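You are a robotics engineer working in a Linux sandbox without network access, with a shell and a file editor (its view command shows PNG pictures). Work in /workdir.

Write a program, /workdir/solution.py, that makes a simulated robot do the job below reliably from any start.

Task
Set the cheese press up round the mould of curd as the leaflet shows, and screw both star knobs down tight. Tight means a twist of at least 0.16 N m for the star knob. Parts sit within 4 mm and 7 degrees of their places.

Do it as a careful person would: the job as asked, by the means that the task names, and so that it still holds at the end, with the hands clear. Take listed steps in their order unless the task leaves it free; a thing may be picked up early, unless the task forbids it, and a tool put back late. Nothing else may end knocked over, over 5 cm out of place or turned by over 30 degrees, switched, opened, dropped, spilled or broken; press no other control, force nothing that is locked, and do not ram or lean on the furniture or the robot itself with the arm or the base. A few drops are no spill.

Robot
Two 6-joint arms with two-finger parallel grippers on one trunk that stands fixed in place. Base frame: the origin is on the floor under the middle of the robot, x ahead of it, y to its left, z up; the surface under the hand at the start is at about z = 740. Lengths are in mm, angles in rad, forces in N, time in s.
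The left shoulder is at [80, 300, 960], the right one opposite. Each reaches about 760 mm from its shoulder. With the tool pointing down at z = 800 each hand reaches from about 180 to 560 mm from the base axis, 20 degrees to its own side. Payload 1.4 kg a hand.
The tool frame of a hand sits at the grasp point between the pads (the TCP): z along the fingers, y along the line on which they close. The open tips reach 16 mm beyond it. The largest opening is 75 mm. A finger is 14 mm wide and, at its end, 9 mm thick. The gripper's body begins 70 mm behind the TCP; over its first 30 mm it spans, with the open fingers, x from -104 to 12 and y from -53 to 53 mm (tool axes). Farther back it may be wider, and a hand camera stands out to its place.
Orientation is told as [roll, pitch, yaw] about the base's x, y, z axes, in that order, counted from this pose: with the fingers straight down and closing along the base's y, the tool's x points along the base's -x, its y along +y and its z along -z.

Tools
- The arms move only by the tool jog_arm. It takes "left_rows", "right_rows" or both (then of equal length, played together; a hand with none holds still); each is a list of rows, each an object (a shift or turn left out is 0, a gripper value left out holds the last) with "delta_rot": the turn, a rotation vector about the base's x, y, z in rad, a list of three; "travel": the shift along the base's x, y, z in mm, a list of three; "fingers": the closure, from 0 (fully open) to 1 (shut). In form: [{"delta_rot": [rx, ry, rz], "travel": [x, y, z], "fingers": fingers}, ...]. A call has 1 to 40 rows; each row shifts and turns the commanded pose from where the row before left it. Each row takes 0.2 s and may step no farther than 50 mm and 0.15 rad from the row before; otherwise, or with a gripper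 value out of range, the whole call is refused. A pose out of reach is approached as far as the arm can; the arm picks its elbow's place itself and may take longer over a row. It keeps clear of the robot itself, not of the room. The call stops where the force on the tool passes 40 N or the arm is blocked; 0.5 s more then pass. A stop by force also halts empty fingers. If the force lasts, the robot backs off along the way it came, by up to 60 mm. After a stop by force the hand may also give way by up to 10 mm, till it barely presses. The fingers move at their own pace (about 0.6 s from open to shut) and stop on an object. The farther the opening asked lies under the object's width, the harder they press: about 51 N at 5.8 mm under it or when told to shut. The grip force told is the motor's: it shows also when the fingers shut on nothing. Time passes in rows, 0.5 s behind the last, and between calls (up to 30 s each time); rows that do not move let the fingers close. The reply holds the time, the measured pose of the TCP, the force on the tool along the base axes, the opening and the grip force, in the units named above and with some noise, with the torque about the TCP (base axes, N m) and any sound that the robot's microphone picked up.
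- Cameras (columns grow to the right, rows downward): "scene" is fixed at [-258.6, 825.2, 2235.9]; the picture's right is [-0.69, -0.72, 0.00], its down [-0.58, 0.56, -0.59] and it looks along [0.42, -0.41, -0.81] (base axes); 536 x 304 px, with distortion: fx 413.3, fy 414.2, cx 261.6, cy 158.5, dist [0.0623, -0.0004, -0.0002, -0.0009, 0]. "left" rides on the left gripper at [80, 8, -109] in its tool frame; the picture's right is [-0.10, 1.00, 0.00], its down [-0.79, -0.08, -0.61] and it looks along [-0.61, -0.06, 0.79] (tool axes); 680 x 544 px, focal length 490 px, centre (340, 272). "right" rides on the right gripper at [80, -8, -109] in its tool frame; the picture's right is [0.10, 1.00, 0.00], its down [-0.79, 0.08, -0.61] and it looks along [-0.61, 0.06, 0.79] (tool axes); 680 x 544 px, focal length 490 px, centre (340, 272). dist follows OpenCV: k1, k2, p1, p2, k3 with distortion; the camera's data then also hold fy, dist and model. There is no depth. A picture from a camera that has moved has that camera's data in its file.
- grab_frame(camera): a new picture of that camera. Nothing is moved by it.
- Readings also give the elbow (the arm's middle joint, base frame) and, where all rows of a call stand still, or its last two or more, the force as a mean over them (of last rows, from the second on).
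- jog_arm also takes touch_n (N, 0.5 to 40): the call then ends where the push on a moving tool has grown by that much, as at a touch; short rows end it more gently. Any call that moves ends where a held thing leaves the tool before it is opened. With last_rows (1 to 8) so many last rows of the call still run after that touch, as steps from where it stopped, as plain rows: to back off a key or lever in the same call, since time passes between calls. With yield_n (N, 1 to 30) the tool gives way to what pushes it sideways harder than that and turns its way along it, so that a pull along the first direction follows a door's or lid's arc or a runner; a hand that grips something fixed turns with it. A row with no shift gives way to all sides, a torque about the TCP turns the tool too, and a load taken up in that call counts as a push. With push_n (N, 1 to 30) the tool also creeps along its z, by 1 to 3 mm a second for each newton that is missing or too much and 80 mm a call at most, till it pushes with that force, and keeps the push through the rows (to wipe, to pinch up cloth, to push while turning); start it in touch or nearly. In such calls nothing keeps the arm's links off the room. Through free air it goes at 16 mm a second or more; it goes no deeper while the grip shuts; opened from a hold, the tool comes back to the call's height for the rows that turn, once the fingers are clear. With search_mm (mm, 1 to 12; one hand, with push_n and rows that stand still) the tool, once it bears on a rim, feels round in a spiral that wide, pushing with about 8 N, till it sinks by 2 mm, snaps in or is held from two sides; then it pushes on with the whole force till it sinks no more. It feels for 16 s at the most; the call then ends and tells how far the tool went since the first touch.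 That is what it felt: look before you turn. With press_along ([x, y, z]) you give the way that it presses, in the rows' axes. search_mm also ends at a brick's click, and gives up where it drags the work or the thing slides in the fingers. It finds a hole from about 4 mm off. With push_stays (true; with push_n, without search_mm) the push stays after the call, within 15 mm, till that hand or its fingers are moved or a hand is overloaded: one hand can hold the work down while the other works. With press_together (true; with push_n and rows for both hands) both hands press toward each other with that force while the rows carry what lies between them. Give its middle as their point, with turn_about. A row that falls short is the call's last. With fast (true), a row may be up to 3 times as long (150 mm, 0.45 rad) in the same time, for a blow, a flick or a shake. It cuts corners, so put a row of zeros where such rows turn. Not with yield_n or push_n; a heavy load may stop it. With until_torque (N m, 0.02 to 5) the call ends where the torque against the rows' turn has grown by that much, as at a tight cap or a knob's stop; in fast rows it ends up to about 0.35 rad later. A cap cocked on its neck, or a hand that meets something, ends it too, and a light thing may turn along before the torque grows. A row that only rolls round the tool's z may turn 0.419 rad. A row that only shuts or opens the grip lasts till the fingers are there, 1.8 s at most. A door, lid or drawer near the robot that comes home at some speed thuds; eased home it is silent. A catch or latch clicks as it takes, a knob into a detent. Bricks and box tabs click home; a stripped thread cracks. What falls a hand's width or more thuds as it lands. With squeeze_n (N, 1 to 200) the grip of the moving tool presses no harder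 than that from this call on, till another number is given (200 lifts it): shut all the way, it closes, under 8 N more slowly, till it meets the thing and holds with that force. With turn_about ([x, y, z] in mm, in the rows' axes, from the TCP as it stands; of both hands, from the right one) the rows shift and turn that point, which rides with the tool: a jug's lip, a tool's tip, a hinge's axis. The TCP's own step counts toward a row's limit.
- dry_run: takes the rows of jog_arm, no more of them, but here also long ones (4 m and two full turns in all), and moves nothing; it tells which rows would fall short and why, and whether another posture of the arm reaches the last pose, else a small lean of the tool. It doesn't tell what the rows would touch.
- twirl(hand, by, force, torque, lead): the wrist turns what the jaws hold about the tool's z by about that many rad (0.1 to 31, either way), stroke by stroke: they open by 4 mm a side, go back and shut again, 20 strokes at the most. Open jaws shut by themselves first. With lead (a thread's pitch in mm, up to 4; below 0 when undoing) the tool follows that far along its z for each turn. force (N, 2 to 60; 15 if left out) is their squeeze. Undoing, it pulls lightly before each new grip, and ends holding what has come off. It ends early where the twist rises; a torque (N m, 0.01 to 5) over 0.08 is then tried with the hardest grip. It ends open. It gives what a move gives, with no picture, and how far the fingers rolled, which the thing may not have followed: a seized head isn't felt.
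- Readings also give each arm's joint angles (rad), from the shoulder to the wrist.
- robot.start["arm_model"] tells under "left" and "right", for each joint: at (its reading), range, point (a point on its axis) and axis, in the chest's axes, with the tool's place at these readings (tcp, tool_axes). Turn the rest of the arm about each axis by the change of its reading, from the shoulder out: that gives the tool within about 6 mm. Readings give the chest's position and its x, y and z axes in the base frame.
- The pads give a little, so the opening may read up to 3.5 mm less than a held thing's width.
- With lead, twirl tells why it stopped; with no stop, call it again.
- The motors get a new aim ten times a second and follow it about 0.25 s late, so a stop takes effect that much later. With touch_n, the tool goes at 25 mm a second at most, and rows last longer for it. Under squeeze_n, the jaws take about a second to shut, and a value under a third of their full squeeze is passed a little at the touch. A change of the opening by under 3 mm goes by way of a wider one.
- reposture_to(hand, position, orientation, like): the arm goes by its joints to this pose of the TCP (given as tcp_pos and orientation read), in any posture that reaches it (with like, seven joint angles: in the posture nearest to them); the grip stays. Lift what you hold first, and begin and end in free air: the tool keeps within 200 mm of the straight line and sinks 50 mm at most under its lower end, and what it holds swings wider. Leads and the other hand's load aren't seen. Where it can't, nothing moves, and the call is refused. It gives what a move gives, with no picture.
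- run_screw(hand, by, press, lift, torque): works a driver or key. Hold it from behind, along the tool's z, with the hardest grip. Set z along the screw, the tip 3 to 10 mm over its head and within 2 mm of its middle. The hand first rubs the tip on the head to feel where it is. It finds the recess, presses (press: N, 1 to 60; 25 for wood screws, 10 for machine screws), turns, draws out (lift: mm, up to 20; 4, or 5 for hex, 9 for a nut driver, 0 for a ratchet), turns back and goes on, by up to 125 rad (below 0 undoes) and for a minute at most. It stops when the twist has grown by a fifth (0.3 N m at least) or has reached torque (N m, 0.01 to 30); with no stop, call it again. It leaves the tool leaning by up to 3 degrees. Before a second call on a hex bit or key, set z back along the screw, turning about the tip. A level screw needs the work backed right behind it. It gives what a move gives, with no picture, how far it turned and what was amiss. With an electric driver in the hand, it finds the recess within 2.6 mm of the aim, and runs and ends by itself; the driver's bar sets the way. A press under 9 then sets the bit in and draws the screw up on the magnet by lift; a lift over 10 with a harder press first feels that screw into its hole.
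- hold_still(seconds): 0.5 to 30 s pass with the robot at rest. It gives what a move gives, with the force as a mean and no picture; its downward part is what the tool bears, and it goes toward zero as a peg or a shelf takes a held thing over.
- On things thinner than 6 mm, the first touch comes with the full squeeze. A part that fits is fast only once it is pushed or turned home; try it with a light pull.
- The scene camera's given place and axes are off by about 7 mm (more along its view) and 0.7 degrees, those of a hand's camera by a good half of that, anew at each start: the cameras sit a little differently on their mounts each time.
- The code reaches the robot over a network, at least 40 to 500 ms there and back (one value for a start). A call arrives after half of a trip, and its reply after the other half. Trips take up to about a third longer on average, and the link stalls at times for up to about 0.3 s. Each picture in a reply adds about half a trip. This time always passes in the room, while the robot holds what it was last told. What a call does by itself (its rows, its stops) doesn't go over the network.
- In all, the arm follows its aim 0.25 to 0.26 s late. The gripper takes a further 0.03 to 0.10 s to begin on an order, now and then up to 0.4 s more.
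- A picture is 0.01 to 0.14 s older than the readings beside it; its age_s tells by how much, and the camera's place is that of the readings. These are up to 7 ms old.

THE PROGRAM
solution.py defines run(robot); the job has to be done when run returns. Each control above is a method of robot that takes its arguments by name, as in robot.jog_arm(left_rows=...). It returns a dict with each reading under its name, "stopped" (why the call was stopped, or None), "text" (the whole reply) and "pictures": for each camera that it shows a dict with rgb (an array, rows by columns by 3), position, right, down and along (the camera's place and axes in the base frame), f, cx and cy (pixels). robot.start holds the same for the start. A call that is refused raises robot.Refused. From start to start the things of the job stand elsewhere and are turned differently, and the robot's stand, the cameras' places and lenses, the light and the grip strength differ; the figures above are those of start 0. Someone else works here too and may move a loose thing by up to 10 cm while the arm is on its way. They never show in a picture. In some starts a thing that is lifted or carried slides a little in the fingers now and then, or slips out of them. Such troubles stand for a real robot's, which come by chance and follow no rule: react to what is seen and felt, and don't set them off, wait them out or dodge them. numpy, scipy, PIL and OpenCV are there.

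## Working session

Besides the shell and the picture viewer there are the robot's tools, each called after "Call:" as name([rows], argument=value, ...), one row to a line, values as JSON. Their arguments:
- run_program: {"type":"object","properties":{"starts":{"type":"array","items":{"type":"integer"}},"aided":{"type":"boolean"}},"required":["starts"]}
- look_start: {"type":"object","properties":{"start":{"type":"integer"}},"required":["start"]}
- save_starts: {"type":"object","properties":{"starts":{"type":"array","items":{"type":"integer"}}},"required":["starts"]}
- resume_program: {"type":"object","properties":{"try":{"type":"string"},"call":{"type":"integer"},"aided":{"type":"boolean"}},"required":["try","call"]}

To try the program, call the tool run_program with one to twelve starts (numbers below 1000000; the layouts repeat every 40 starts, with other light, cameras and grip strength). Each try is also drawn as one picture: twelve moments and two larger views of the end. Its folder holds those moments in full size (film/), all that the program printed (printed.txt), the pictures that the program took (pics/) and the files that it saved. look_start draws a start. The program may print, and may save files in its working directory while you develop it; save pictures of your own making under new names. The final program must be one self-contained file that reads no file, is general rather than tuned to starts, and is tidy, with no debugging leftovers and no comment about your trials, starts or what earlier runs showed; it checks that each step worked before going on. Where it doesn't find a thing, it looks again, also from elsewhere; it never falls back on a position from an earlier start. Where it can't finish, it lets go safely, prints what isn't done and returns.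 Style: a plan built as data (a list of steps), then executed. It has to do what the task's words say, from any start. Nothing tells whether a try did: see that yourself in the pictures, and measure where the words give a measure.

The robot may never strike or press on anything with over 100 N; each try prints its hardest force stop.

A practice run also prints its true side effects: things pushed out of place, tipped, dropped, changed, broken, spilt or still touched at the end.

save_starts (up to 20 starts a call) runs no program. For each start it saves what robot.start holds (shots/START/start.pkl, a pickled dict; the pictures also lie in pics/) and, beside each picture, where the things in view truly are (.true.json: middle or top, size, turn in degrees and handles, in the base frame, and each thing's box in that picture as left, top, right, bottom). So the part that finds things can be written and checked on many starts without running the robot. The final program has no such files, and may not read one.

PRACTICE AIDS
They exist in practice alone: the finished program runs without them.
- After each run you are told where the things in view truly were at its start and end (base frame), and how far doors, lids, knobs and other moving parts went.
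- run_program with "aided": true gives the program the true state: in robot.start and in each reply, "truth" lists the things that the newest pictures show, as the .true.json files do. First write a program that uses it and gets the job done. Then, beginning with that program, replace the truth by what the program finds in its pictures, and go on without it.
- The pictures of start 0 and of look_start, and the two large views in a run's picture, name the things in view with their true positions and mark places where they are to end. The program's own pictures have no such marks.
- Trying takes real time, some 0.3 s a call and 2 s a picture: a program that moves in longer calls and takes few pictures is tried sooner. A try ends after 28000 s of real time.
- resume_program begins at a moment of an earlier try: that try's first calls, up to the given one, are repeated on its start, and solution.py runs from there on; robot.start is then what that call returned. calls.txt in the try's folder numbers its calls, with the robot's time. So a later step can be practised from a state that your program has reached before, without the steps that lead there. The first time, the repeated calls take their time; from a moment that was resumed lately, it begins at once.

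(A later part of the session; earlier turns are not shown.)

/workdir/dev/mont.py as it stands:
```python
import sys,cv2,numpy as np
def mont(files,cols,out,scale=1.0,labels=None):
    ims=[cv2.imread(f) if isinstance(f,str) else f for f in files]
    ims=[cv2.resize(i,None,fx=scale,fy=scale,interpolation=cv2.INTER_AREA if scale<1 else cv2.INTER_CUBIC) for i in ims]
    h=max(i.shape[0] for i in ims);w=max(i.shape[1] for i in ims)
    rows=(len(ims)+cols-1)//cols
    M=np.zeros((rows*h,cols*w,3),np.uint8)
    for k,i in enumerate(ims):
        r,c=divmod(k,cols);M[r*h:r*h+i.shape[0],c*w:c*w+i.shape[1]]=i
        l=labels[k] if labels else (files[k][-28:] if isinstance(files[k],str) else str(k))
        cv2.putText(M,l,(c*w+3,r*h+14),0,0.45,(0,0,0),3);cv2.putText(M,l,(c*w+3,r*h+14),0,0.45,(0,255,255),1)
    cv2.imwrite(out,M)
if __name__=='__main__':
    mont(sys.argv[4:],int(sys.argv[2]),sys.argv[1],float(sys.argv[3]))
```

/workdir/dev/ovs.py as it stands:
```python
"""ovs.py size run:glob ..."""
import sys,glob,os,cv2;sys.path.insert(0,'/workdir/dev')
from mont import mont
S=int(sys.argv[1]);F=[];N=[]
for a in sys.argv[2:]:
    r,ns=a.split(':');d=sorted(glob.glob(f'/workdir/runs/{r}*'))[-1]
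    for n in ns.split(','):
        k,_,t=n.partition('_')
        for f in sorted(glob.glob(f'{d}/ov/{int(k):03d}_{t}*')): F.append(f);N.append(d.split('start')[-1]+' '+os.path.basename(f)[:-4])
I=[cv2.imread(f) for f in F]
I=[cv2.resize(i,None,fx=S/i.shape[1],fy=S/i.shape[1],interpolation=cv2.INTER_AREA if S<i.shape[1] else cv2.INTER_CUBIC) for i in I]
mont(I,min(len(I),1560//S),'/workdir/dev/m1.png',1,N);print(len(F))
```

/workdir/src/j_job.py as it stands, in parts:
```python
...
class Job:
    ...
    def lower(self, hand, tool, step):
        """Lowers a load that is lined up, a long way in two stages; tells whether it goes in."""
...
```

```bash
cd /workdir; for r in runs/025_*; do echo == $r $(grep -c "lower.*FAILED" $r/lines.txt) failed lowers; grep -E "TROUBLE|FAILED|thud|crack" $r/lines.txt | cut -c1-120; done; for r in runs/025_*; do echo $r; awk '/STATE 1$/,/STATE 2/' $r/lines.txt | grep -A3 "open . 0" | grep mv | head -3 | cut -c1-160; done
```

```text
== runs/025_start137 0 failed lowers
== runs/025_start138 0 failed lowers
[86] TROUBLE the left hand was stopped: something is in its way
[106] TROUBLE the left hand was stopped: something is in its way
[109] TROUBLE the left hand was stopped: something is in its way
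[149] TROUBLE the left hand was stopped: something is in its way
[175] TROUBLE the right hand was stopped: something is in its way
[178] TROUBLE the right hand was stopped: something is in its way
[198] TROUBLE the mould is not where it was
== runs/025_start139 0 failed lowers
== runs/025_start142 1 failed lowers
[266] lower collar FAILED [-0.2  0.5 26.5]
== runs/025_start144 2 failed lowers
[220] lower spring FAILED [-0.7  0.7 60.6]
[233] lower spring FAILED [ 1.7  1.1 58.9]
== runs/025_start146 8 failed lowers
[84] TROUBLE the left hand was stopped: something is in its way
[149] lower follower FAILED [ 1.8 -1.6 26.4]
[227] lower bar FAILED [-0.1 -0.9 77.2]
[240] lower bar FAILED [ 0.2 -0.4 77.4]
[258] lower bar FAILED [-0.5 -2.7 76.6]
[275] lower bar FAILED [-0.6 -0.9 77.5]
[288] lower bar FAILED [-0.4 -0.5 76.4]
[289] TROUBLE the bar does not go in
[320] lower bar FAILED [-0.4 -0.9 77. ]
[333] lower bar FAILED [ 0.6  0.  78.7]
[588] TROUBLE the knob does not catch the thread
== runs/025_start149 1 failed lowers
[187] lower bar FAILED [-1.6  0.8 38.6]
[345] TROUBLE the star knob has slid in the fingers
== runs/025_start150 0 failed lowers
[49] TROUBLE the whey tray is not where it was
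[307] TROUBLE the collar slipped out of the right hand
== runs/025_start152 5 failed lowers
[74] TROUBLE the mould is not where it was
[90] TROUBLE the left hand was stopped: something is in its way
[93] TROUBLE the left hand was stopped: something is in its way
[223] lower bar FAILED [-1.7  0.7 39.8]
[239] lower bar FAILED [-0.8  3.1 38.6]
[255] lower bar FAILED [-0.1 -1.3 72.5]
[269] lower bar FAILED [ 1.8  0.1 38.4]
[285] lower bar FAILED [-1.5  0.3 72. ]
[286] TROUBLE the bar does not go in
== runs/025_start154 0 failed lowers
== runs/025_start156 1 failed lowers
[214] lower spring FAILED [ 1.2  2.1 57.9]
== runs/025_start158 2 failed lowers
[70] lower whey tray FAILED [2.5 2.4 8.5]
[93] lower whey tray FAILED [ 3.9  0.1 10. ]
[126] TROUBLE the left hand was stopped: something is in its way
[129] TROUBLE the left hand was stopped: something is in its way
runs/025_start137
[81]   mv l 1 [500. 271. 842.] err [-10.7  -0.4 -13.1] [-0.2  3.1 -0.1] F [-0.1, -0.1, -4.0] w 4.6  
[82]   mv l 1 [500. 271. 842.] err [-1.7 -1.3 -1.1] [-0.4  0.1 -0.1] F [2.4, -0.4, -4.3] w 4.6  
runs/025_start138
[84]   mv l 1 [744. 169. 843.] err [ -6.6   0.8 -24.3] [ 0.5  2.3 -0. ] F [-0.9, -0.1, -2.7] w 5.9  
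[85]   mv l 1 [744. 169. 843.] err [-11.   3. -25.] [1.1 3.8 0.1] F [-0.8, 0.1, -0.3] w 5.8 stopped in row 2 (left hand): the force on the tool changed by as mu
[86]   mv l 1 [744. 169. 843.] err [ -9.9   2.2 -23.2] [0.7 3.3 0. ] F [1.6, -0.3, -2.6] w 5.8  
runs/025_start139
[77]   mv l 1 [612. 259. 841.] err [-10.7   1.4 -23.4] [0.3 3.2 0.1] F [-0.5, -0.8, -4.9] w 5.2  
[78]   mv l 1 [612. 259. 841.] err [-3.6  2.3 -4.1] [ 0.3  1.4 -0. ] F [0.2, 0.2, -3.6] w 5.2  
runs/025_start142
[79]   mv l 1 [611. 134. 844.] err [-13.    3.4 -23.1] [ 0.8  3.8 -0. ] F [0.2, -0.7, -4.0] w 5.1  
[80]   mv l 1 [611. 134. 844.] err [-2.  -0.9 -2.6] [-0.2  0.9 -0.1] F [0.9, 0.3, -3.4] w 5.1  
runs/025_start144
[80]   mv l 1 [536. 115. 844.] err [-12.3   4.5 -22.5] [1.1 3.5 0. ] F [0.4, -1.0, -4.2] w 4.3  
[81]   mv l 1 [536. 115. 844.] err [ 0.6 -1.   1.2] [-0.2  0.5  0.2] F [2.6, -0.5, -5.0] w 4.3  
runs/025_start146
[79]   mv l 1 [581. 298. 845.] err [-14.4   1.  -23.2] [ 0.1  3.9 -0.1] F [0.2, -0.3, -4.2] w 4.9  
[80]   mv l 1 [581. 298. 845.] err [-0.8  2.1 -1.8] [0.5 1.  0.3] F [-0.6, -0.5, -3.8] w 4.9  
[109]   mv l 1 [577. 215. 846.] err [-10.4   1.4 -19.5] [ 0.3  3.2 -0. ] F [-2.4, -0.3, -3.1] w 4.3  
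runs/025_start149
[76]   mv l 1 [628. 312. 842.] err [-10.4   1.2 -22.1] [0.2 3.3 0. ] F [6.7, -1.0, -4.8] w 5.1  
[77]   mv l 1 [628. 312. 842.] err [-2.2  1.7 -1. ] [0.5 1.1 0. ] F [2.7, -0.3, -4.3] w 5.1  
runs/025_start150
[90]   mv l 1 [669. 197. 840.] err [ -9.1   2.1 -23.4] [ 0.6  3.  -0.1] F [-0.7, -0.5, -4.6] w 5.1  
[91]   mv l 1 [669. 197. 840.] err [-6.3  2.4 -8.5] [ 0.9  2.1 -0. ] F [2.8, -0.7, -3.4] w 5.1  
[92]   mv l 1 [669. 197. 840.] err [-2.2  1.6 -3.1] [ 0.3  0.8 -0. ] F [-0.3, 0.2, -4.4] w 5.1  
runs/025_start152
[88]   mv l 1 [673. 124. 845.] err [ -9.    2.6 -23.8] [0.7 2.9 0. ] F [-0.3, 0.2, -3.3] w 5.2  
[89]   mv l 1 [673. 124. 845.] err [-14.7   3.  -23.9] [0.9 4.6 0.1] F [-2.0, 0.7, -1.1] w 5.2 stopped in row 1 (left hand): the force on the tool changed by as
[90]   mv l 1 [673. 124. 845.] err [-11.2   3.2 -24.4] [0.8 4.2 0.1] F [-1.5, 0.0, -0.2] w 5.2 stopped in row 2 (left hand): the force on the tool changed by as
runs/025_start154
[76]   mv l 1 [602.  56. 843.] err [ -9.4   3.7 -22.9] [ 1.1  3.3 -0.1] F [4.5, -2.5, -4.1] w 5.1  
[77]   mv l 1 [602.  56. 843.] err [ -5.6   1.2 -10.4] [ 0.3  1.8 -0.1] F [-0.1, 0.2, -3.9] w 5.1  
[78]   mv l 1 [602.  56. 843.] err [-1.  -0.5 -1.9] [-0.1  0.4 -0.2] F [-8.5, 3.5, -3.5] w 5.1  
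runs/025_start156
[78]   mv l 1 [621. 246. 844.] err [-10.9   0.6 -23.3] [ 0.6  3.4 -0.1] F [-7.2, 2.1, -3.4] w 4.7  
[79]   mv l 1 [621. 246. 844.] err [-4.3  2.5 -5. ] [ 0.7  1.4 -0.1] F [-1.1, -0.1, -5.1] w 4.7  
[80]   mv l 1 [621. 246. 844.] err [0.3 0.6 0. ] [0.3 0.1 0.1] F [10.2, -1.2, -4.1] w 4.7  
runs/025_start158
[124]   mv l 1 [667. 145. 843.] err [-10.1   1.9 -22.9] [ 0.6  3.2 -0.1] F [8.2, -1.6, -3.5] w 5.1  
[125]   mv l 1 [667. 145. 843.] err [-15.4   0.9 -23.2] [-0.1  4.9 -0.5] F [-2.6, 0.7, -0.8] w 5.1 stopped in row 2 (left hand): the force on the tool changed b
[126]   mv l 1 [667. 145. 843.] err [-12.6  -0.1 -24.6] [ 0.1  2.9 -0.4] F [10.4, -2.9, -0.8] w 5.1 stopped in row 1 (left hand): the force on the tool changed 
```

```bash
cd /workdir; grep -H "force on the tool changed" runs/02[245]_*/lines.txt | cut -c6-135; show(){ awk -F'[][]' -v a=$2 -v b=$3 '$2>=a && $2<=b' runs/$1/lines.txt | cut -c1-170; }; show 025_start146 80 92
```

```text
022_start108/lines.txt:[332]   mv r 1 [452.  81. 999.] err [  0.6  -0.5 -19.3] [-0.3  0.5 -0.4] F [0.4, 1.6, 0.8] w 39.5 stopped i
022_start111/lines.txt:[434]   mv l 1 [552.  88. 988.] err [  0.2  -0.1 -19.7] [ 1.4  1.  -0.9] F [4.0, -1.1, 3.1] w 40.2 stopped 
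022_start111/lines.txt:[478]   mv r 1 [549. -93. 991.] err [ -0.    0.1 -19.6] [-0.   1.1 -1. ] F [2.8, 1.9, 2.5] w 39.2 stopped i
024_start125/lines.txt:[369]   mv r 1 [448.  82. 994.] err [ -1.    1.3 -19.2] [-0.5  1.1 -1. ] F [1.3, 2.6, 2.9] w 39.0 stopped i
024_start131/lines.txt:[94]   mv r 1 [581.  87. 824.] err [-11.4  -1.4 -13.1] [-2.6  2.7  0.5] F [-1.3, -0.7, -1.4] w 6.6 stopped 
024_start131/lines.txt:[95]   mv r 1 [581.  87. 824.] err [-10.6  -0.5 -13.6] [-2.3  2.8  0.4] F [-1.9, -0.9, -0.6] w 6.6 stopped 
024_start131/lines.txt:[364]   mv r 1 [449. -17. 995.] err [ -0.2   0.2 -19.9] [ 0.1  0.4 -0.9] F [-5.9, -6.9, -3.2] w 40.3 stoppe
024_start133/lines.txt:[392]   mv r 1 [548. -43. 992.] err [ -0.4   1.  -19.7] [ 0.2  1.7 -0.8] F [1.2, 0.8, 0.9] w 40.4 stopped i
024_start143/lines.txt:[377]   mv r 1 [401. 131. 993.] err [ -0.4   0.3 -20. ] [-0.3  0.6 -0.3] F [0.7, 2.1, 1.7] w 40.5 stopped i
025_start137/lines.txt:[331]   mv r 1 [452. 133. 988.] err [ 0.5 -0.2 -4.7] [-0.4  0.8 -0.1] F [-2.1, -1.0, -1.6] w 40.2 stopped i
025_start137/lines.txt:[363]   mv r 1 [449. 132. 994.] err [ -0.8   1.1 -19.7] [-0.5  1.4 -1. ] F [-0.7, -2.5, -0.4] w 39.2 stoppe
025_start138/lines.txt:[85]   mv l 1 [744. 169. 843.] err [-11.   3. -25.] [1.1 3.8 0.1] F [-0.8, 0.1, -0.3] w 5.8 stopped in row 
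025_start138/lines.txt:[90]   mv l 1 [743. 169. 815.] err [ 0.7 -1.3  2.9] [ 0.1 -0.4  0.2] F [4.5, -0.6, 1.1] w 5.7 stopped in ro
025_start138/lines.txt:[105]   mv l 1 [743. 171. 844.] err [ -8.3   0.5 -24.6] [1.  3.3 0.1] F [1.2, -0.3, -0.4] w 5.6 stopped in 
025_start138/lines.txt:[108]   mv l 1 [743. 171. 832.] err [ -6.3   2.6 -13.4] [1.  2.2 0.2] F [0.2, -1.3, 0.5] w 5.5 stopped in r
025_start138/lines.txt:[145]   mv l 1 [523. -80. 876.] err [ -8.    6.8 -19. ] [1.8 2.9 0.3] F [2.8, -0.9, -1.7] w 4.8 stopped in 
025_start138/lines.txt:[148]   mv l 1 [523. -78. 875.] err [ -8.6   6.2 -14.3] [1.8 2.9 0.1] F [0.9, -0.9, -3.2] w 4.8 stopped in 
025_start138/lines.txt:[149]   mv l 1 [523. -78. 875.] err [-10.3   4.8 -21.1] [ 1.7  3.5 -0.2] F [-4.6, 3.8, -3.2] w 4.7 stopped 
025_start138/lines.txt:[174]   mv r 1 [542. 187. 846.] err [ -4.9  -5.8 -24.4] [-1.8  2.3 -0.3] F [0.1, 0.6, 0.0] w 6.1 stopped in
025_start138/lines.txt:[177]   mv r 1 [542. 187. 832.] err [ -5.2  -4.7 -11.4] [-1.3  1.9  0. ] F [-0.6, -0.5, 0.3] w 6.1 stopped 
025_start139/lines.txt:[53]   mv r 1 [272. 268. 794.] err [ 0.9 -2.9 -2.3] [-0.6  0.6 -0.1] F [3.6, 10.3, -3.3] w 3.6 stopped in r
025_start142/lines.txt:[341]   mv r 1 [502.  79. 971.] err [-0.9 -1.2  4.7] [ 0.3  0.3 -0.1] F [1.0, -0.1, -0.7] w 38.9 stopped in
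025_start146/lines.txt:[83]   mv l 1 [469.  68. 873.] err [-2.6  2.8 -7.7] [ 3.2  2.6 -0.7] F [-8.6, 6.8, -3.9] w 4.9 stopped in r
025_start146/lines.txt:[84]   mv l 1 [469.  68. 873.] err [ -8.2   4.3 -17.8] [ 3.1  4.2 -0.6] F [-1.6, 1.8, -3.2] w 4.9 stopped i
025_start146/lines.txt:[425]   mv r 1 [496. 127. 983.] err [ -3.   -2.6 -11.3] [-1.3  1.3  0.1] F [-1.5, -0.8, -1.2] w 27.4 stoppe
025_start149/lines.txt:[187]   mv r 1 [503. -46. 896.] err [-1.3  0.2 37.6] [4.4 0.  0.7] F [-1.0, 0.1, 0.8] w 35.4 stopped in row
025_start150/lines.txt:[359]   mv r 1 [504.  78. 985.] err [ 3.1 -1.4  1.1] [-0.3  0.8 -0.5] F [-4.5, -3.5, -2.8] w 39.0 stopped i
025_start150/lines.txt:[361]   mv r 1 [503.  80. 984.] err [ 2.4 -2.  -3.3] [-0.6  0.9 -0.3] F [-2.7, -1.8, -2.1] w 39.0 stopped i
025_start150/lines.txt:[367]   mv r 1 [502.  80. 975.] err [-0.4 -0.3 -0.8] [ 0.   0.4 -0.2] F [-3.5, -1.7, -2.4] w 39.0 stopped i
025_start150/lines.txt:[369]   mv r 1 [496.  83. 994.] err [  1.6  -1.5 -19.2] [-0.   0.4 -0.6] F [5.4, 8.1, 3.5] w 39.0 stopped i
025_start152/lines.txt:[89]   mv l 1 [673. 124. 845.] err [-14.7   3.  -23.9] [0.9 4.6 0.1] F [-2.0, 0.7, -1.1] w 5.2 stopped in r
025_start152/lines.txt:[90]   mv l 1 [673. 124. 845.] err [-11.2   3.2 -24.4] [0.8 4.2 0.1] F [-1.5, 0.0, -0.2] w 5.2 stopped in r
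025_start152/lines.txt:[92]   mv l 1 [673. 123. 831.] err [ -6.6   1.2 -12.4] [0.3 2.2 0.1] F [-1.3, 0.0, -1.3] w 5.2 stopped in r
025_start152/lines.txt:[223]   mv r 1 [ 504. -146.  893.] err [-1.5  1.1 38.8] [ 3.8 -0.7 -0.5] F [0.1, 0.3, 1.3] w 35.4 stopped i
025_start152/lines.txt:[269]   mv r 1 [ 501. -144.  892.] err [ 0.4  0.3 37.4] [ 2.5 -2.1  0.2] F [-0.5, 0.0, 0.2] w 35.4 stopped 
025_start152/lines.txt:[466]   mv r 1 [498.  34. 993.] err [  0.1   0.4 -19.5] [-0.   1.6 -1.1] F [-0.6, -0.6, -0.1] w 40.3 stoppe
025_start158/lines.txt:[125]   mv l 1 [667. 145. 843.] err [-15.4   0.9 -23.2] [-0.1  4.9 -0.5] F [-2.6, 0.7, -0.8] w 5.1 stopped 
025_start158/lines.txt:[126]   mv l 1 [667. 145. 843.] err [-12.6  -0.1 -24.6] [ 0.1  2.9 -0.4] F [10.4, -2.9, -0.8] w 5.1 stopped
025_start158/lines.txt:[128]   mv l 1 [667. 146. 830.] err [ -8.5   0.2 -14.3] [-0.2  2.1 -0.1] F [0.2, -0.5, 0.4] w 5.1 stopped i
[80]   mv l 1 [581. 298. 845.] err [-0.8  2.1 -1.8] [0.5 1.  0.3] F [-0.6, -0.5, -3.8] w 4.9  
[81]  load shift [ 1.   0.6 -0.7] turn [0.  0.  0.1] sc 0.71 fill 0.06 n217 
[82]   mv l 2 [469.  68. 873.] err [ 7.4  1.  11.1] [ 3.3 -0.4 -0.6] F [-3.4, 2.8, -4.0] w 4.9  
[83]   mv l 1 [469.  68. 873.] err [-2.6  2.8 -7.7] [ 3.2  2.6 -0.7] F [-8.6, 6.8, -3.9] w 4.9 stopped in row 1 (left hand): the force on the tool changed by as much as w
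[84]   mv l 1 [469.  68. 873.] err [ -8.2   4.3 -17.8] [ 3.1  4.2 -0.6] F [-1.6, 1.8, -3.2] w 4.9 stopped in row 2 (left hand): the force on the tool changed by as much a
[84] TROUBLE the left hand was stopped: something is in its way
[85]   mv l 2 [582. 297. 832.] err [-5.7 -0.4 -6.4] [-1.5  2.5  0.5] F [-1.0, -0.6, -3.4] w 4.9  
[86]   mv l 1 [582. 297. 832.] err [-0.8  0.3 -5.6] [-0.2  0.8  0. ] F [2.1, 1.2, -3.9] w 4.9  
[87]  load shift [0.1 0.3 0. ] turn [-0.1 -0.1  0.1] sc 0.71 fill 0.08 n218 
[88]   mv l 1 [582. 297. 819.] err [-0.3  0.6  2.8] [ 0.2 -0.1 -0.4] F [0.3, 1.0, -3.8] w 4.9  
[89]   mv l 1 [582. 297. 815.] err [1.1 0.5 4.6] [-0.1 -0.8  0.1] F [0.3, -0.5, -1.6] w 4.9  
[90]   mv l 1 [582. 297. 814.] err [1.3 0.1 4.6] [-0.1 -0.7  0.1] F [-2.7, -0.4, -1.0] w 4.9  
[91]   mv l 1 [582. 297. 814.] err [1.8 0.1 4. ] [-0.1 -0.3  0.1] F [-1.3, 0.9, 0.0] w 4.9  
[92]   mv l 1 [582. 297. 814.] err [ 1.9 -0.2  3.9] [-0.  -0.3 -0.2] F [-0.8, 0.9, 1.4] w 4.9  
```

```bash
cd /workdir; show(){ awk -F'[][]' -v a=$2 -v b=$3 '$2>=a && $2<=b' runs/$1/lines.txt | cut -c1-150; }; show 025_start146 200 260 | grep -v "  mv"; show 025_start146 286 345 | grep -v "  mv"; echo; show 025_start152 195 240; show 025_start152 241 320 | grep -v "  mv"
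```

```text
[201]  assembly [0.5 0.4 0.5] 0.69 n398
[201] placed pusher block was [ 0.3 -0.5 91. ] y-40.0 l0.0 seen [ 0.6 -1.9 91.9] y-40.0 l0.3 sc 0.76 fill 0.76 n139
[201] STATE 4
[203]   open l 75 -> 74.7 0.0 
[204]  scan 3s spri(459,-109)~4 +coll(353,-305)~4
[204] plan bar [389.6  30.4 739.7] y98.4 l0.0 left tilt 47 at (-85, 0, 14) cost 3.5 yaw -82>-90 direct 4s
[206]   open l 60 -> 60.1 0.1 
[207]  match bar [391.5  26.  740.6] y98.4 l0.0 shift [ 1.9 -4.4  1. ] sc 0.67 fill 0.91 n201
[209]  match bar [390.1  25.5 741.5] y98.1 l0.0 shift [-1.3 -0.5  0.9] sc 0.66 fill 0.94 n200
[212]   open l 0 -> 35.6 54.7 
[215]  load shift [-0.9  0.2  0.4] turn [-0.3 -0.2  0.1] sc 0.67 fill 0.83 n201 
[217]  load shift [-0.7  0.2  1.2] turn [-0.3  0.1  0.1] sc 0.67 fill 0.83 n201 
[217]  assembly [0.7 0.9 0.4] 0.53 n217
[219]  creep 2 steps [-0.5  0.2 -3. ] then [-0.5  0.2 -3. ]
[220]  load shift [-0.3 -0.1  0.3] turn [-0.1 -0.1  0.2] sc 0.71 fill 0.81 n201 
[220]  assembly [-0.1  0.1  0.7] 0.54 n238
[220] lined bar (0, 0) [0.2 0.6 2.5] tilt 47 head -90
[226]  creep 6 steps [-0.1 -0.9 11.8] then [-0.1 -0.9 12.2]
[227]  load shift [-0.5 -0.1  0.5] turn [-0.   0.1  0.1] sc 0.72 fill 0.75 n201 
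[227] lower bar FAILED [-0.1 -0.9 77.2]
[230]  load shift [-0.4  0.   0.4] turn [-0.1 -0.   0. ] sc 0.74 fill 0.75 n201 
[230]  assembly [-0.4  0.2  1.1] 0.55 n232
[231]  creep 1 steps [0.9 1.8 0.4] then [0.9 1.8 0.4]
[232]  load shift [-0.2 -0.   0.2] turn [-0. -0. -0.] sc 0.74 fill 0.72 n201 
[232]  assembly [0.1 0.  0.5] 0.54 n254
[232] lined bar (-2.5, 0) [0.4 1.6 7. ] tilt 47 head -90
[239]  creep 7 steps [ 0.1 -0.9 12. ] then [ 0.2 -0.4 12.4]
[240]  load shift [ 0.  -0.1  0.1] turn [ 0.  -0.   0.1] sc 0.71 fill 0.74 n201 
[240] lower bar FAILED [ 0.2 -0.4 77.4]
[243]  load shift [-0.3  0.   0.3] turn [-0.1  0.1  0.1] sc 0.72 fill 0.69 n201 
[243]  assembly [-0.7 -0.1  0.7] 0.56 n224
[245]  creep 2 steps [ 0.2 -0.3 -4.6] then [ 0.2 -0.3 -4.6]
[246]  load shift [ 0.1 -0.  -0. ] turn [ 0. -0. -0.] sc 0.74 fill 0.72 n201 
[246]  assembly [-0.5  0.7  1.6] 0.58 n253
[249]  creep 2 steps [ 0.2 -0.2  0.3] then [ 0.2 -0.2  0.3]
[250]  load shift [-0. -0.  0.] turn [ 0. -0.  0.] sc 0.73 fill 0.70 n201 
[250]  assembly [0.2 0.5 0.5] 0.53 n233
[250] lined bar (3, 0) [-0.5 -0.1  7.4] tilt 47 head -90
[257]  creep 7 steps [-0.4 -0.8 12.3] then [-0.5 -2.7 11.6]
[258]  load shift [-0. -0.  0.] turn [ 0. -0.  0.] sc 0.71 fill 0.68 n201 
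[258] lower bar FAILED [-0.5 -2.7 76.6]
[287]  creep 7 steps [-0.1 -0.  10.9] then [-0.4 -0.5 11.4]
[288]  load shift [-0.  -0.   0.1] turn [-0.  0.  0.] sc 0.71 fill 0.65 n201 
[288] lower bar FAILED [-0.4 -0.5 76.4]
[289] TROUBLE the bar does not go in
[291]  load shift [ 0.2 -0.2 -0.4] turn [ 0.2 -0.1 -0. ] sc 0.69 fill 0.56 n200 
[294]  creep 3 steps [ 1.9 -0.7  1.5] then [ 1.9 -0.7  1.5]
[295]   open l 46 -> 45.8 0.1 
[298]   open l 75 -> 74.5 0.1 
[299]  scan 2s spri(459,-109)~3 coll(353,-305)~4
[299] plan bar [392.   24.7 740. ] y98.0 l0.0 left tilt 42 at (-85, 0, 14) cost 4.6 yaw -82>-90 direct 2s
[301]   open l 60 -> 59.7 0.1 
[302]  match bar [392.1  30.  740.4] y98.2 l0.0 shift [0.1 5.3 0.4] sc 0.62 fill 0.90 n201
[304]  match bar [391.6  29.7 741.6] y98.0 l0.0 shift [-0.5 -0.3  1.1] sc 0.64 fill 0.92 n200
[305]   open l 0 -> 35.8 54.9 
[308]  load shift [-0.3 -0.3  0.7] turn [0.  0.1 0.2] sc 0.66 fill 0.89 n200 
[310]  load shift [-0.4  0.1  0.8] turn [-0.2  0.  -0. ] sc 0.67 fill 0.87 n200 
[310]  assembly [ 0.8  0.4 -0.2] 0.61 n298
[311]  creep 1 steps [ 0.2 -0.4  0.1] then [ 0.2 -0.4  0.1]
[312]  load shift [-0.5  0.   0.5] turn [-0.1 -0.   0.1] sc 0.67 fill 0.86 n200 
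[312]  assembly [0.6 0.4 0.6] 0.66 n313
[312] lined bar (0, 0) [ 0.5 -1.2  5.2] tilt 42 head -89
[319]  creep 7 steps [-0.6 -1.7 11.5] then [-0.4 -0.9 12. ]
[320]  load shift [-0.2  0.   0.3] turn [-0.  0. -0.] sc 0.66 fill 0.83 n200 
[320] lower bar FAILED [-0.4 -0.9 77. ]
[323]  load shift [-0.2 -0.   0.2] turn [-0. -0.  0.] sc 0.68 fill 0.83 n200 
[323]  assembly [ 0.4  0.7 -0. ] 0.67 n292
[325]  creep 2 steps [-0.   0.3 -2.8] then [-0.   0.3 -2.8]
[326]  load shift [ 0. -0.  0.] turn [ 0.  0. -0.] sc 0.67 fill 0.81 n200 
[326]  assembly [0.5 0.5 0. ] 0.64 n333
[326] lined bar (-2.5, 0) [-0.2  0.5  3.1] tilt 42 head -89
[332]  creep 6 steps [ 0.4 -0.3 12.4] then [ 0.6  0.  13.7]
[333]  load shift [ 0.1  0.  -0.1] turn [ 0.  0. -0.] sc 0.66 fill 0.81 n200 
[333] lower bar FAILED [ 0.6  0.  78.7]
[336]  load shift [-0.1  0.   0.2] turn [ 0. -0. -0.] sc 0.67 fill 0.81 n200 
[336]  assembly [-0.2 -0.1  1.4] 0.62 n306
[337]  creep 1 steps [-0.8 -0.1 -1.1] then [-0.8 -0.1 -1.1]
[338]  load shift [-0. -0.  0.] turn [ 0.  0. -0.] sc 0.68 fill 0.81 n200 
[338]  assembly [-0.5  0.   1.5] 0.63 n311
[338] lined bar (3, 0) [-0.5 -0.1  2.8] tilt 42 head -89
[343]  creep 5 steps [ 0.4 -0.9 -0.4] then [ 0.4 -0.9 -0.4]
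[344]  load shift [ 0.2 -0.  -0.3] turn [ 0.  0. -0.] sc 0.66 fill 0.77 n200 

[195]   mv r 1 [496. -59. 879.] err [-0.6 -0.3  0.2] [0.  0.  0.1] F [-0.3, 0.1, -0.7] w 50.2  
[196]   mv r 1 [496. -59. 875.] err [-0.3  0.5  0.2] [-0.2 -0.1 -0. ] F [1.4, -1.1, 2.9] w 50.2  
[197]   mv r 1 [496. -59. 871.] err [-0.1  0.2 -0.3] [-0.1 -0.  -0.1] F [-0.4, 0.7, 1.0] w 50.2  
[198]   mv r 1 [496. -59. 868.] err [0.8 0.6 1.5] [ 0.  -0.2 -0.1] F [-0.2, 0.1, 1.4] w 50.2  
[198]  creep 5 steps [0.8 0.6 0.5] then [0.8 0.6 0.5]
[198] lower pusher block OK [0.8 0.6 2.5]
[199]   open r 62 -> 62.0 0.0 
[200]   mv r 1 [465. -76. 904.] err [ 0.5  1.4 -1. ] [ 0.1 -0.1 -0. ] F [2.4, 0.9, -0.3] w 62.0  
[201]  assembly [-1.3 -0.2  0.3] 0.60 n330
[201] placed pusher block was [ 0.3  0.1 91. ] y-40.1 l0.0 seen [ 1.1 -0.2 91.7] y-40.1 l0.6 sc 0.85 fill 0.96 n107
[201] STATE 4
[202]   mv r 1 [ 326. -117.  941.] err [-1.4 -1.4  1.2] [ 0.1  0.4 -0.1] F [-1.1, -0.7, -0.2] w 62.0  
[203]   open r 75 -> 74.7 0.1 
[204]  scan 15s bar(374,-93)~3 spri(319,-85)~3 coll(458,-253)~4
[204] plan bar [374.2 -93.1 740.3] y86.9 l0.0 right tilt 47 at (-85, 0, 14) cost 2.8 yaw 87>90 direct 8s
[205]   mv r 1 [ 367. -220.  792.] err [ 2.   1.4 -0. ] [-0.3 -0.4  0. ] F [-0.8, 0.6, 0.1] w 74.7  
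[206]   open r 60 -> 60.1 0.1 
[207]  match bar [374.5 -92.3 741. ] y86.9 l0.0 shift [0.3 0.8 0.7] sc 0.79 fill 0.90 n200
[208]   mv r 2 [ 370. -183.  759.] err [ 0.7 -0.7  2.3] [ 0.3 -0.4  0.1] F [-1.3, -0.8, 1.1] w 60.1  
[209]  match bar [373.8 -91.7 741. ] y87.1 l0.0 shift [-0.7  0.6 -0. ] sc 0.76 fill 0.53 n200
[210]   mv r 1 [ 369. -182.  759.] err [-0.6  0.1 -1.2] [ 0.   0.1 -0.3] F [-1.0, 0.6, 0.0] w 60.1  
[211]   open r 0 -> 35.4 57.0 
[212]   mv r 1 [ 369. -182.  784.] err [-3.1 -1.9 -3.9] [-0.5  1.1  0.2] F [-2.2, 0.7, -0.2] w 35.4  
[213]  load shift [-0.2  0.1 -0.2] turn [-0.  -0.2  0.2] sc 0.80 fill 0.89 n200 
[214]   mv r 2 [ 502. -146.  980.] err [ 2.3 -1.3 -3.7] [-0.7 -0.4 -0.1] F [-2.5, 0.6, -1.8] w 35.4  
[215]  load shift [11.   0.   6.9] turn [-0.1  6.9  0.1] sc 0.92 fill 0.74 n200 
[215]  assembly [ 1.   0.5 -0.2] 0.60 n258
[216]   mv r 1 [ 503. -145.  973.] err [ 0.4  0.1 -1.5] [-0.3  0.1  0. ] F [8.1, -0.5, 0.7] w 35.4  
[216]  creep 1 steps [ 0.4  0.1 -2.5] then [ 0.4  0.1 -2.5]
[217]  load shift [ 0.3  0.  -0.4] turn [-0.  0. -0.] sc 0.94 fill 0.70 n200 
[217]  assembly [ 1.9 -0.   0.6] 0.60 n173
[217] lined bar (0, 0) [-0.2  0.   1.2] tilt 47 head 89
[218]   mv r 1 [ 504. -145.  968.] err [-0.2  1.4  4.1] [0.1 0.  0.3] F [-2.5, 0.5, -1.5] w 35.4  
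[219]   mv r 1 [ 504. -145.  968.] err [ 0.   0.4 -2.4] [0.1 0.  0.1] F [-0.6, 0.1, -1.6] w 35.4  
[220]   mv r 1 [ 504. -145.  962.] err [-0.1 -0.1  0.1] [ 0.1  0.  -0. ] F [5.1, -0.3, 0.1] w 35.4  
[221]   mv r 1 [ 504. -145.  958.] err [-0.2 -0.4  0.3] [ 0.1  0.  -0.1] F [2.3, -0.5, -0.4] w 35.4  
[221]  creep 4 steps [-0.2 -0.4  1.3] then [-0.2 -0.4  1.3]
[222]  load shift [-0.1  0.   0.2] turn [-0.  0.  0.] sc 0.93 fill 0.72 n200 
[223]   mv r 1 [ 504. -146.  893.] err [-1.5  1.1 38.8] [ 3.8 -0.7 -0.5] F [0.1, 0.3, 1.3] w 35.4 stopped in row 18 (right hand): the force on the too
[223]  creep 1 steps [-1.5  1.1 37.8] then [-1.5  1.1 37.8]
[223] lower bar FAILED [-1.7  0.7 39.8]
[224]   mv r 1 [ 502. -145.  983.] err [ -0.9  -2.9 -11.6] [-1.8  0.9 -0.1] F [-1.8, 0.6, -1.9] w 35.4  
[225]   mv r 1 [ 502. -145.  983.] err [ 0.5 -0.   0.2] [-0.3  0.2  0.1] F [3.0, -0.7, -1.0] w 35.4  
[226]   mv r 1 [ 502. -148.  982.] err [ 0.5 -0.6  5. ] [ 0.8 -0.7 -0. ] F [-1.6, -0.1, -2.0] w 35.4  
[227]  load shift [ 0.4  0.  -0.2] turn [ 0.  0. -0.] sc 0.92 fill 0.74 n200 
[227]  assembly [0.3 0.5 0.3] 0.60 n136
[228]   mv r 1 [ 502. -147.  983.] err [-0.6  1.1  1.3] [-0.3 -0.1 -0.2] F [1.4, -0.5, -0.7] w 35.4  
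[229]   mv r 1 [ 502. -147.  980.] err [-0.1 -0.1  0.4] [-0.  -0.1  0. ] F [-0.4, -0.2, -0.7] w 35.4  
[230]   mv r 1 [ 502. -147.  977.] err [-0.1  0.1 -1. ] [-0.2  0.   0.1] F [0.9, 0.1, 0.0] w 35.4  
[230]  creep 3 steps [-0.1  0.1 -0.8] then [-0.1  0.1 -0.8]
[231]  load shift [-0.  0. -0.] turn [-0. -0. -0.] sc 0.93 fill 0.71 n200 
[231]  assembly [ 0.5 -0.2 -0.4] 0.56 n176
[231] lined bar (-2.5, 0) [-0.5  0.8  5.9] tilt 47 head 89
[232]   mv r 1 [ 503. -148.  972.] err [-0.  -0.1 -0.8] [-0.   0.2  0.1] F [0.9, 0.3, -0.3] w 35.4  
[233]   mv r 1 [ 503. -148.  967.] err [ 0.5  0.  -0.1] [-0.   0.2  0. ] F [0.7, -0.2, -0.3] w 35.4  
[234]   mv r 1 [ 503. -148.  963.] err [ 0.2  0.6 -3.5] [-0.1 -0.  -0. ] F [2.9, -0.5, -0.4] w 35.4  
[235]   mv r 1 [ 503. -148.  955.] err [-0.7  0.3  2.1] [ 0.3 -0.   0.1] F [1.8, -0.2, 0.1] w 35.4  
[236]   mv r 1 [ 503. -148.  955.] err [-0.2  0.4  1.5] [ 0.3 -0.1  0.1] F [-0.8, 0.8, -1.7] w 35.4  
[236]  creep 5 steps [-0.2  0.4  0.5] then [-0.2  0.4  0.5]
[237]  load shift [-0.1 -0.   0.1] turn [ 0. -0. -0.] sc 0.93 fill 0.71 n200 
[238]   mv r 1 [ 502. -147.  892.] err [-0.2  3.2 35.7] [ 2.9 -1.6 -0.1] F [-1.9, -2.5, 8.1] w 35.4  
[239]   mv r 1 [ 500. -142.  953.] err [  1.4  -2.5 -23.3] [-1.6  0.7 -0.1] F [1.9, -1.4, 3.3] w 35.4  
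[239]  creep 2 steps [-0.2  3.2 34.7] then [-0.6  2.6 36.6]
[239] lower bar FAILED [-0.8  3.1 38.6]
[240]   mv r 1 [ 502. -145.  982.] err [ -0.6  -1.  -15.7] [-0.9  1.3 -0.1] F [-6.7, 1.6, -2.6] w 35.4  
[243]  load shift [-0.8 -0.  -0.7] turn [ 0.1 -0.3 -0.2] sc 0.92 fill 0.80 n200 
[243]  assembly [-0.2 -0.1  0.7] 0.60 n129
[246]  creep 3 steps [ 0.   0.4 -4.1] then [ 0.   0.4 -4.1]
[247]  load shift [ 0.2  0.  -0.2] turn [-0. -0. -0.] sc 0.94 fill 0.76 n200 
[247]  assembly [0.4 0.2 0.3] 0.56 n173
[247] lined bar (3, 0) [-0.5 -0.1  2.3] tilt 47 head 89
[254]  creep 7 steps [ 0.1 -1.   6.8] then [-0.1 -1.3  7.5]
[255]  load shift [ 0.1  0.  -0.1] turn [ 0.  0. -0.] sc 0.93 fill 0.76 n200 
[255] lower bar FAILED [-0.1 -1.3 72.5]
[258]  load shift [-0.  0. -0.] turn [ 0. -0. -0.] sc 0.93 fill 0.75 n200 
[258]  assembly [ 1.   0.7 -0.3] 0.64 n141
[260]  creep 2 steps [ 0.5  0.1 -2.6] then [ 0.5  0.1 -2.6]
[261]  load shift [ 0.1  0.  -0.1] turn [ 0. -0. -0.] sc 0.92 fill 0.74 n200 
[261]  assembly [0.7 0.5 0.5] 0.69 n168
[261] lined bar (0, 3) [0.9 0.2 2.5] tilt 47 head 89
[267]  creep 6 steps [ 1.5 -0.2 -0.5] then [ 1.5 -0.2 -0.5]
[268]  load shift [-0. -0. -0.] turn [ 0. -0. -0.] sc 0.93 fill 0.78 n200 
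[269]  creep 1 steps [ 0.4  0.3 36.4] then [ 0.4  0.3 36.4]
[269] lower bar FAILED [ 1.8  0.1 38.4]
[274]  load shift [-0.3 -0.  -0.1] turn [ 0.  -0.1 -0. ] sc 0.92 fill 0.76 n200 
[274]  assembly [0.1 0.4 0.4] 0.57 n156
[276]  creep 2 steps [-0.   0.9 -4.2] then [-0.   0.9 -4.2]
[277]  load shift [ 0.  0. -0.] turn [ 0. -0. -0.] sc 0.92 fill 0.75 n200 
[277]  assembly [0.2 0.1 0.7] 0.55 n174
[277] lined bar (0, -3) [-0.1  1.1  1.5] tilt 47 head 89
[284]  creep 7 steps [-0.6 -0.8  6.4] then [-1.5  0.3  7. ]
[285]  load shift [ 0. -0. -0.] turn [ 0. -0. -0.] sc 0.94 fill 0.76 n200 
[285] lower bar FAILED [-1.5  0.3 72. ]
[286] TROUBLE the bar does not go in
[288]  load shift [-0.1  0.   0.2] turn [-0.1  0.   0.1] sc 0.93 fill 0.76 n200 
[291]  creep 3 steps [-1.9  0.6  1. ] then [-1.9  0.6  1. ]
[292]   open r 46 -> 45.5 0.0 
[295]   open r 75 -> 74.7 0.0 
[296]  scan 7s bar(372,-90)~3 spri(319,-85)~3 coll(458,-253)~4
[296] plan bar [371.8 -90.1 740.1] y87.0 l0.0 right tilt 42 at (-85, 0, 14) cost 3.7 yaw 87>90 direct 1s
[298]   open r 60 -> 59.3 0.1 
[299]  match bar [371.9 -89.6 740.7] y87.0 l0.0 shift [0.1 0.4 0.7] sc 0.82 fill 0.90 n201
[301]  match bar [371.1 -88.5 740.8] y87.1 l0.0 shift [-0.7  1.2  0. ] sc 0.80 fill 0.91 n200
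[303]   open r 0 -> 35.6 56.8 
[306]  load shift [-0.4 -0.4  0. ] turn [ 0.  -0.1  0.3] sc 0.69 fill 0.84 n200 
[308]  load shift [-0.2 -0.   0.3] turn [-0.1  0.   0.2] sc 0.68 fill 0.88 n200 
[308]  assembly [ 1.3 -1.   0.7] 0.53 n289
[309]  creep 1 steps [ 0.3  0.8 -0.5] then [ 0.3  0.8 -0.5]
[310]  load shift [ 0.  0. -0.] turn [-0. -0.  0.] sc 0.70 fill 0.86 n200 
[310]  assembly [ 1.3 -0.3 -1.5] 0.54 n305
[310] lined bar (0, 0) [0.  0.1 7.8] tilt 42 head 90
[316]  creep 6 steps [-0.8  0.4 -1.2] then [-0.8  0.4 -1.2]
[317]  load shift [0. 0. 0.] turn [-0.  0.  0.] sc 0.74 fill 0.88 n200 
[319]  creep 2 steps [-0.5  0.8 -0.3] then [-0.5  0.8 -0.3]
[319] lower bar OK [-1.3  1.3  1.7]
[320]   open r 46 -> 46.5 0.1 
```

```bash
cd /workdir; show(){ awk -F'[][]' -v a=$2 -v b=$3 '$2>=a && $2<=b' runs/$1/lines.txt | cut -c1-150; }; show 025_start149 168 203 | grep -v "  mv"; python dev/ovs.py 390 025_start152:213_load,215_load,222_assembly,222_load,217_assembly 025_start146:220_load,220_assembly,227_load,338_assembly
```

```text
[169]  match bar [378.4  69.4 742.9] y69.1 l0.0 shift [-1.   0.7 -0.3] sc 0.77 fill 0.87 n200
[171]   open r 0 -> 35.7 49.7 
[174]  load shift [13.1 -0.1  8.1] turn [ 0.2  8.1 -0.1] sc 0.93 fill 0.74 n200 
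[177]  load shift [-0.1 -0.   0. ] turn [ 0.1 -0.  -0. ] sc 0.93 fill 0.69 n200 
[177]  assembly [-0.4  0.   1.2] 0.77 n125
[178]  creep 1 steps [ 0.1 -0.6 -3.5] then [ 0.1 -0.6 -3.5]
[179]  load shift [ 0. -0. -0.] turn [ 0. -0. -0.] sc 0.95 fill 0.69 n200 
[179]  assembly [-0.8 -0.1  1.6] 0.76 n146
[179] lined bar (0, 0) [ 0.6 -0.5  2.1] tilt 55 head 90
[185]  creep 6 steps [-0.4  0.6 -0.9] then [-0.4  0.6 -0.9]
[186]  load shift [ 0.1  0.  -0.2] turn [-0.  0. -0.] sc 0.95 fill 0.70 n200 
[187]  creep 1 steps [-1.3  0.2 36.6] then [-1.3  0.2 36.6]
[187] lower bar FAILED [-1.6  0.8 38.6]
[191]  load shift [-1.9  0.1 -1.2] turn [-0.2 -0.5  0.4] sc 0.95 fill 0.81 n200 
[191]  assembly [-1.8  0.6  1.7] 0.75 n116
[193]  creep 2 steps [-0.7 -0.1 -3.2] then [-0.7 -0.1 -3.2]
[194]  load shift [ 0.1  0.  -0.1] turn [-0.  0.  0.] sc 0.94 fill 0.76 n200 
[194]  assembly [-1.1 -0.2  2.1] 0.85 n162
[197]  creep 2 steps [-1.1  0.1 -1.2] then [-1.1  0.1 -1.2]
[198]  load shift [ 0.3  0.  -0.4] turn [ 0. -0. -0.] sc 0.96 fill 0.76 n200 
[198]  assembly [-0.5 -0.7  1.5] 0.79 n159
[198] lined bar (-2.5, 0) [-1.8  0.2  5.5] tilt 55 head 90
8
```

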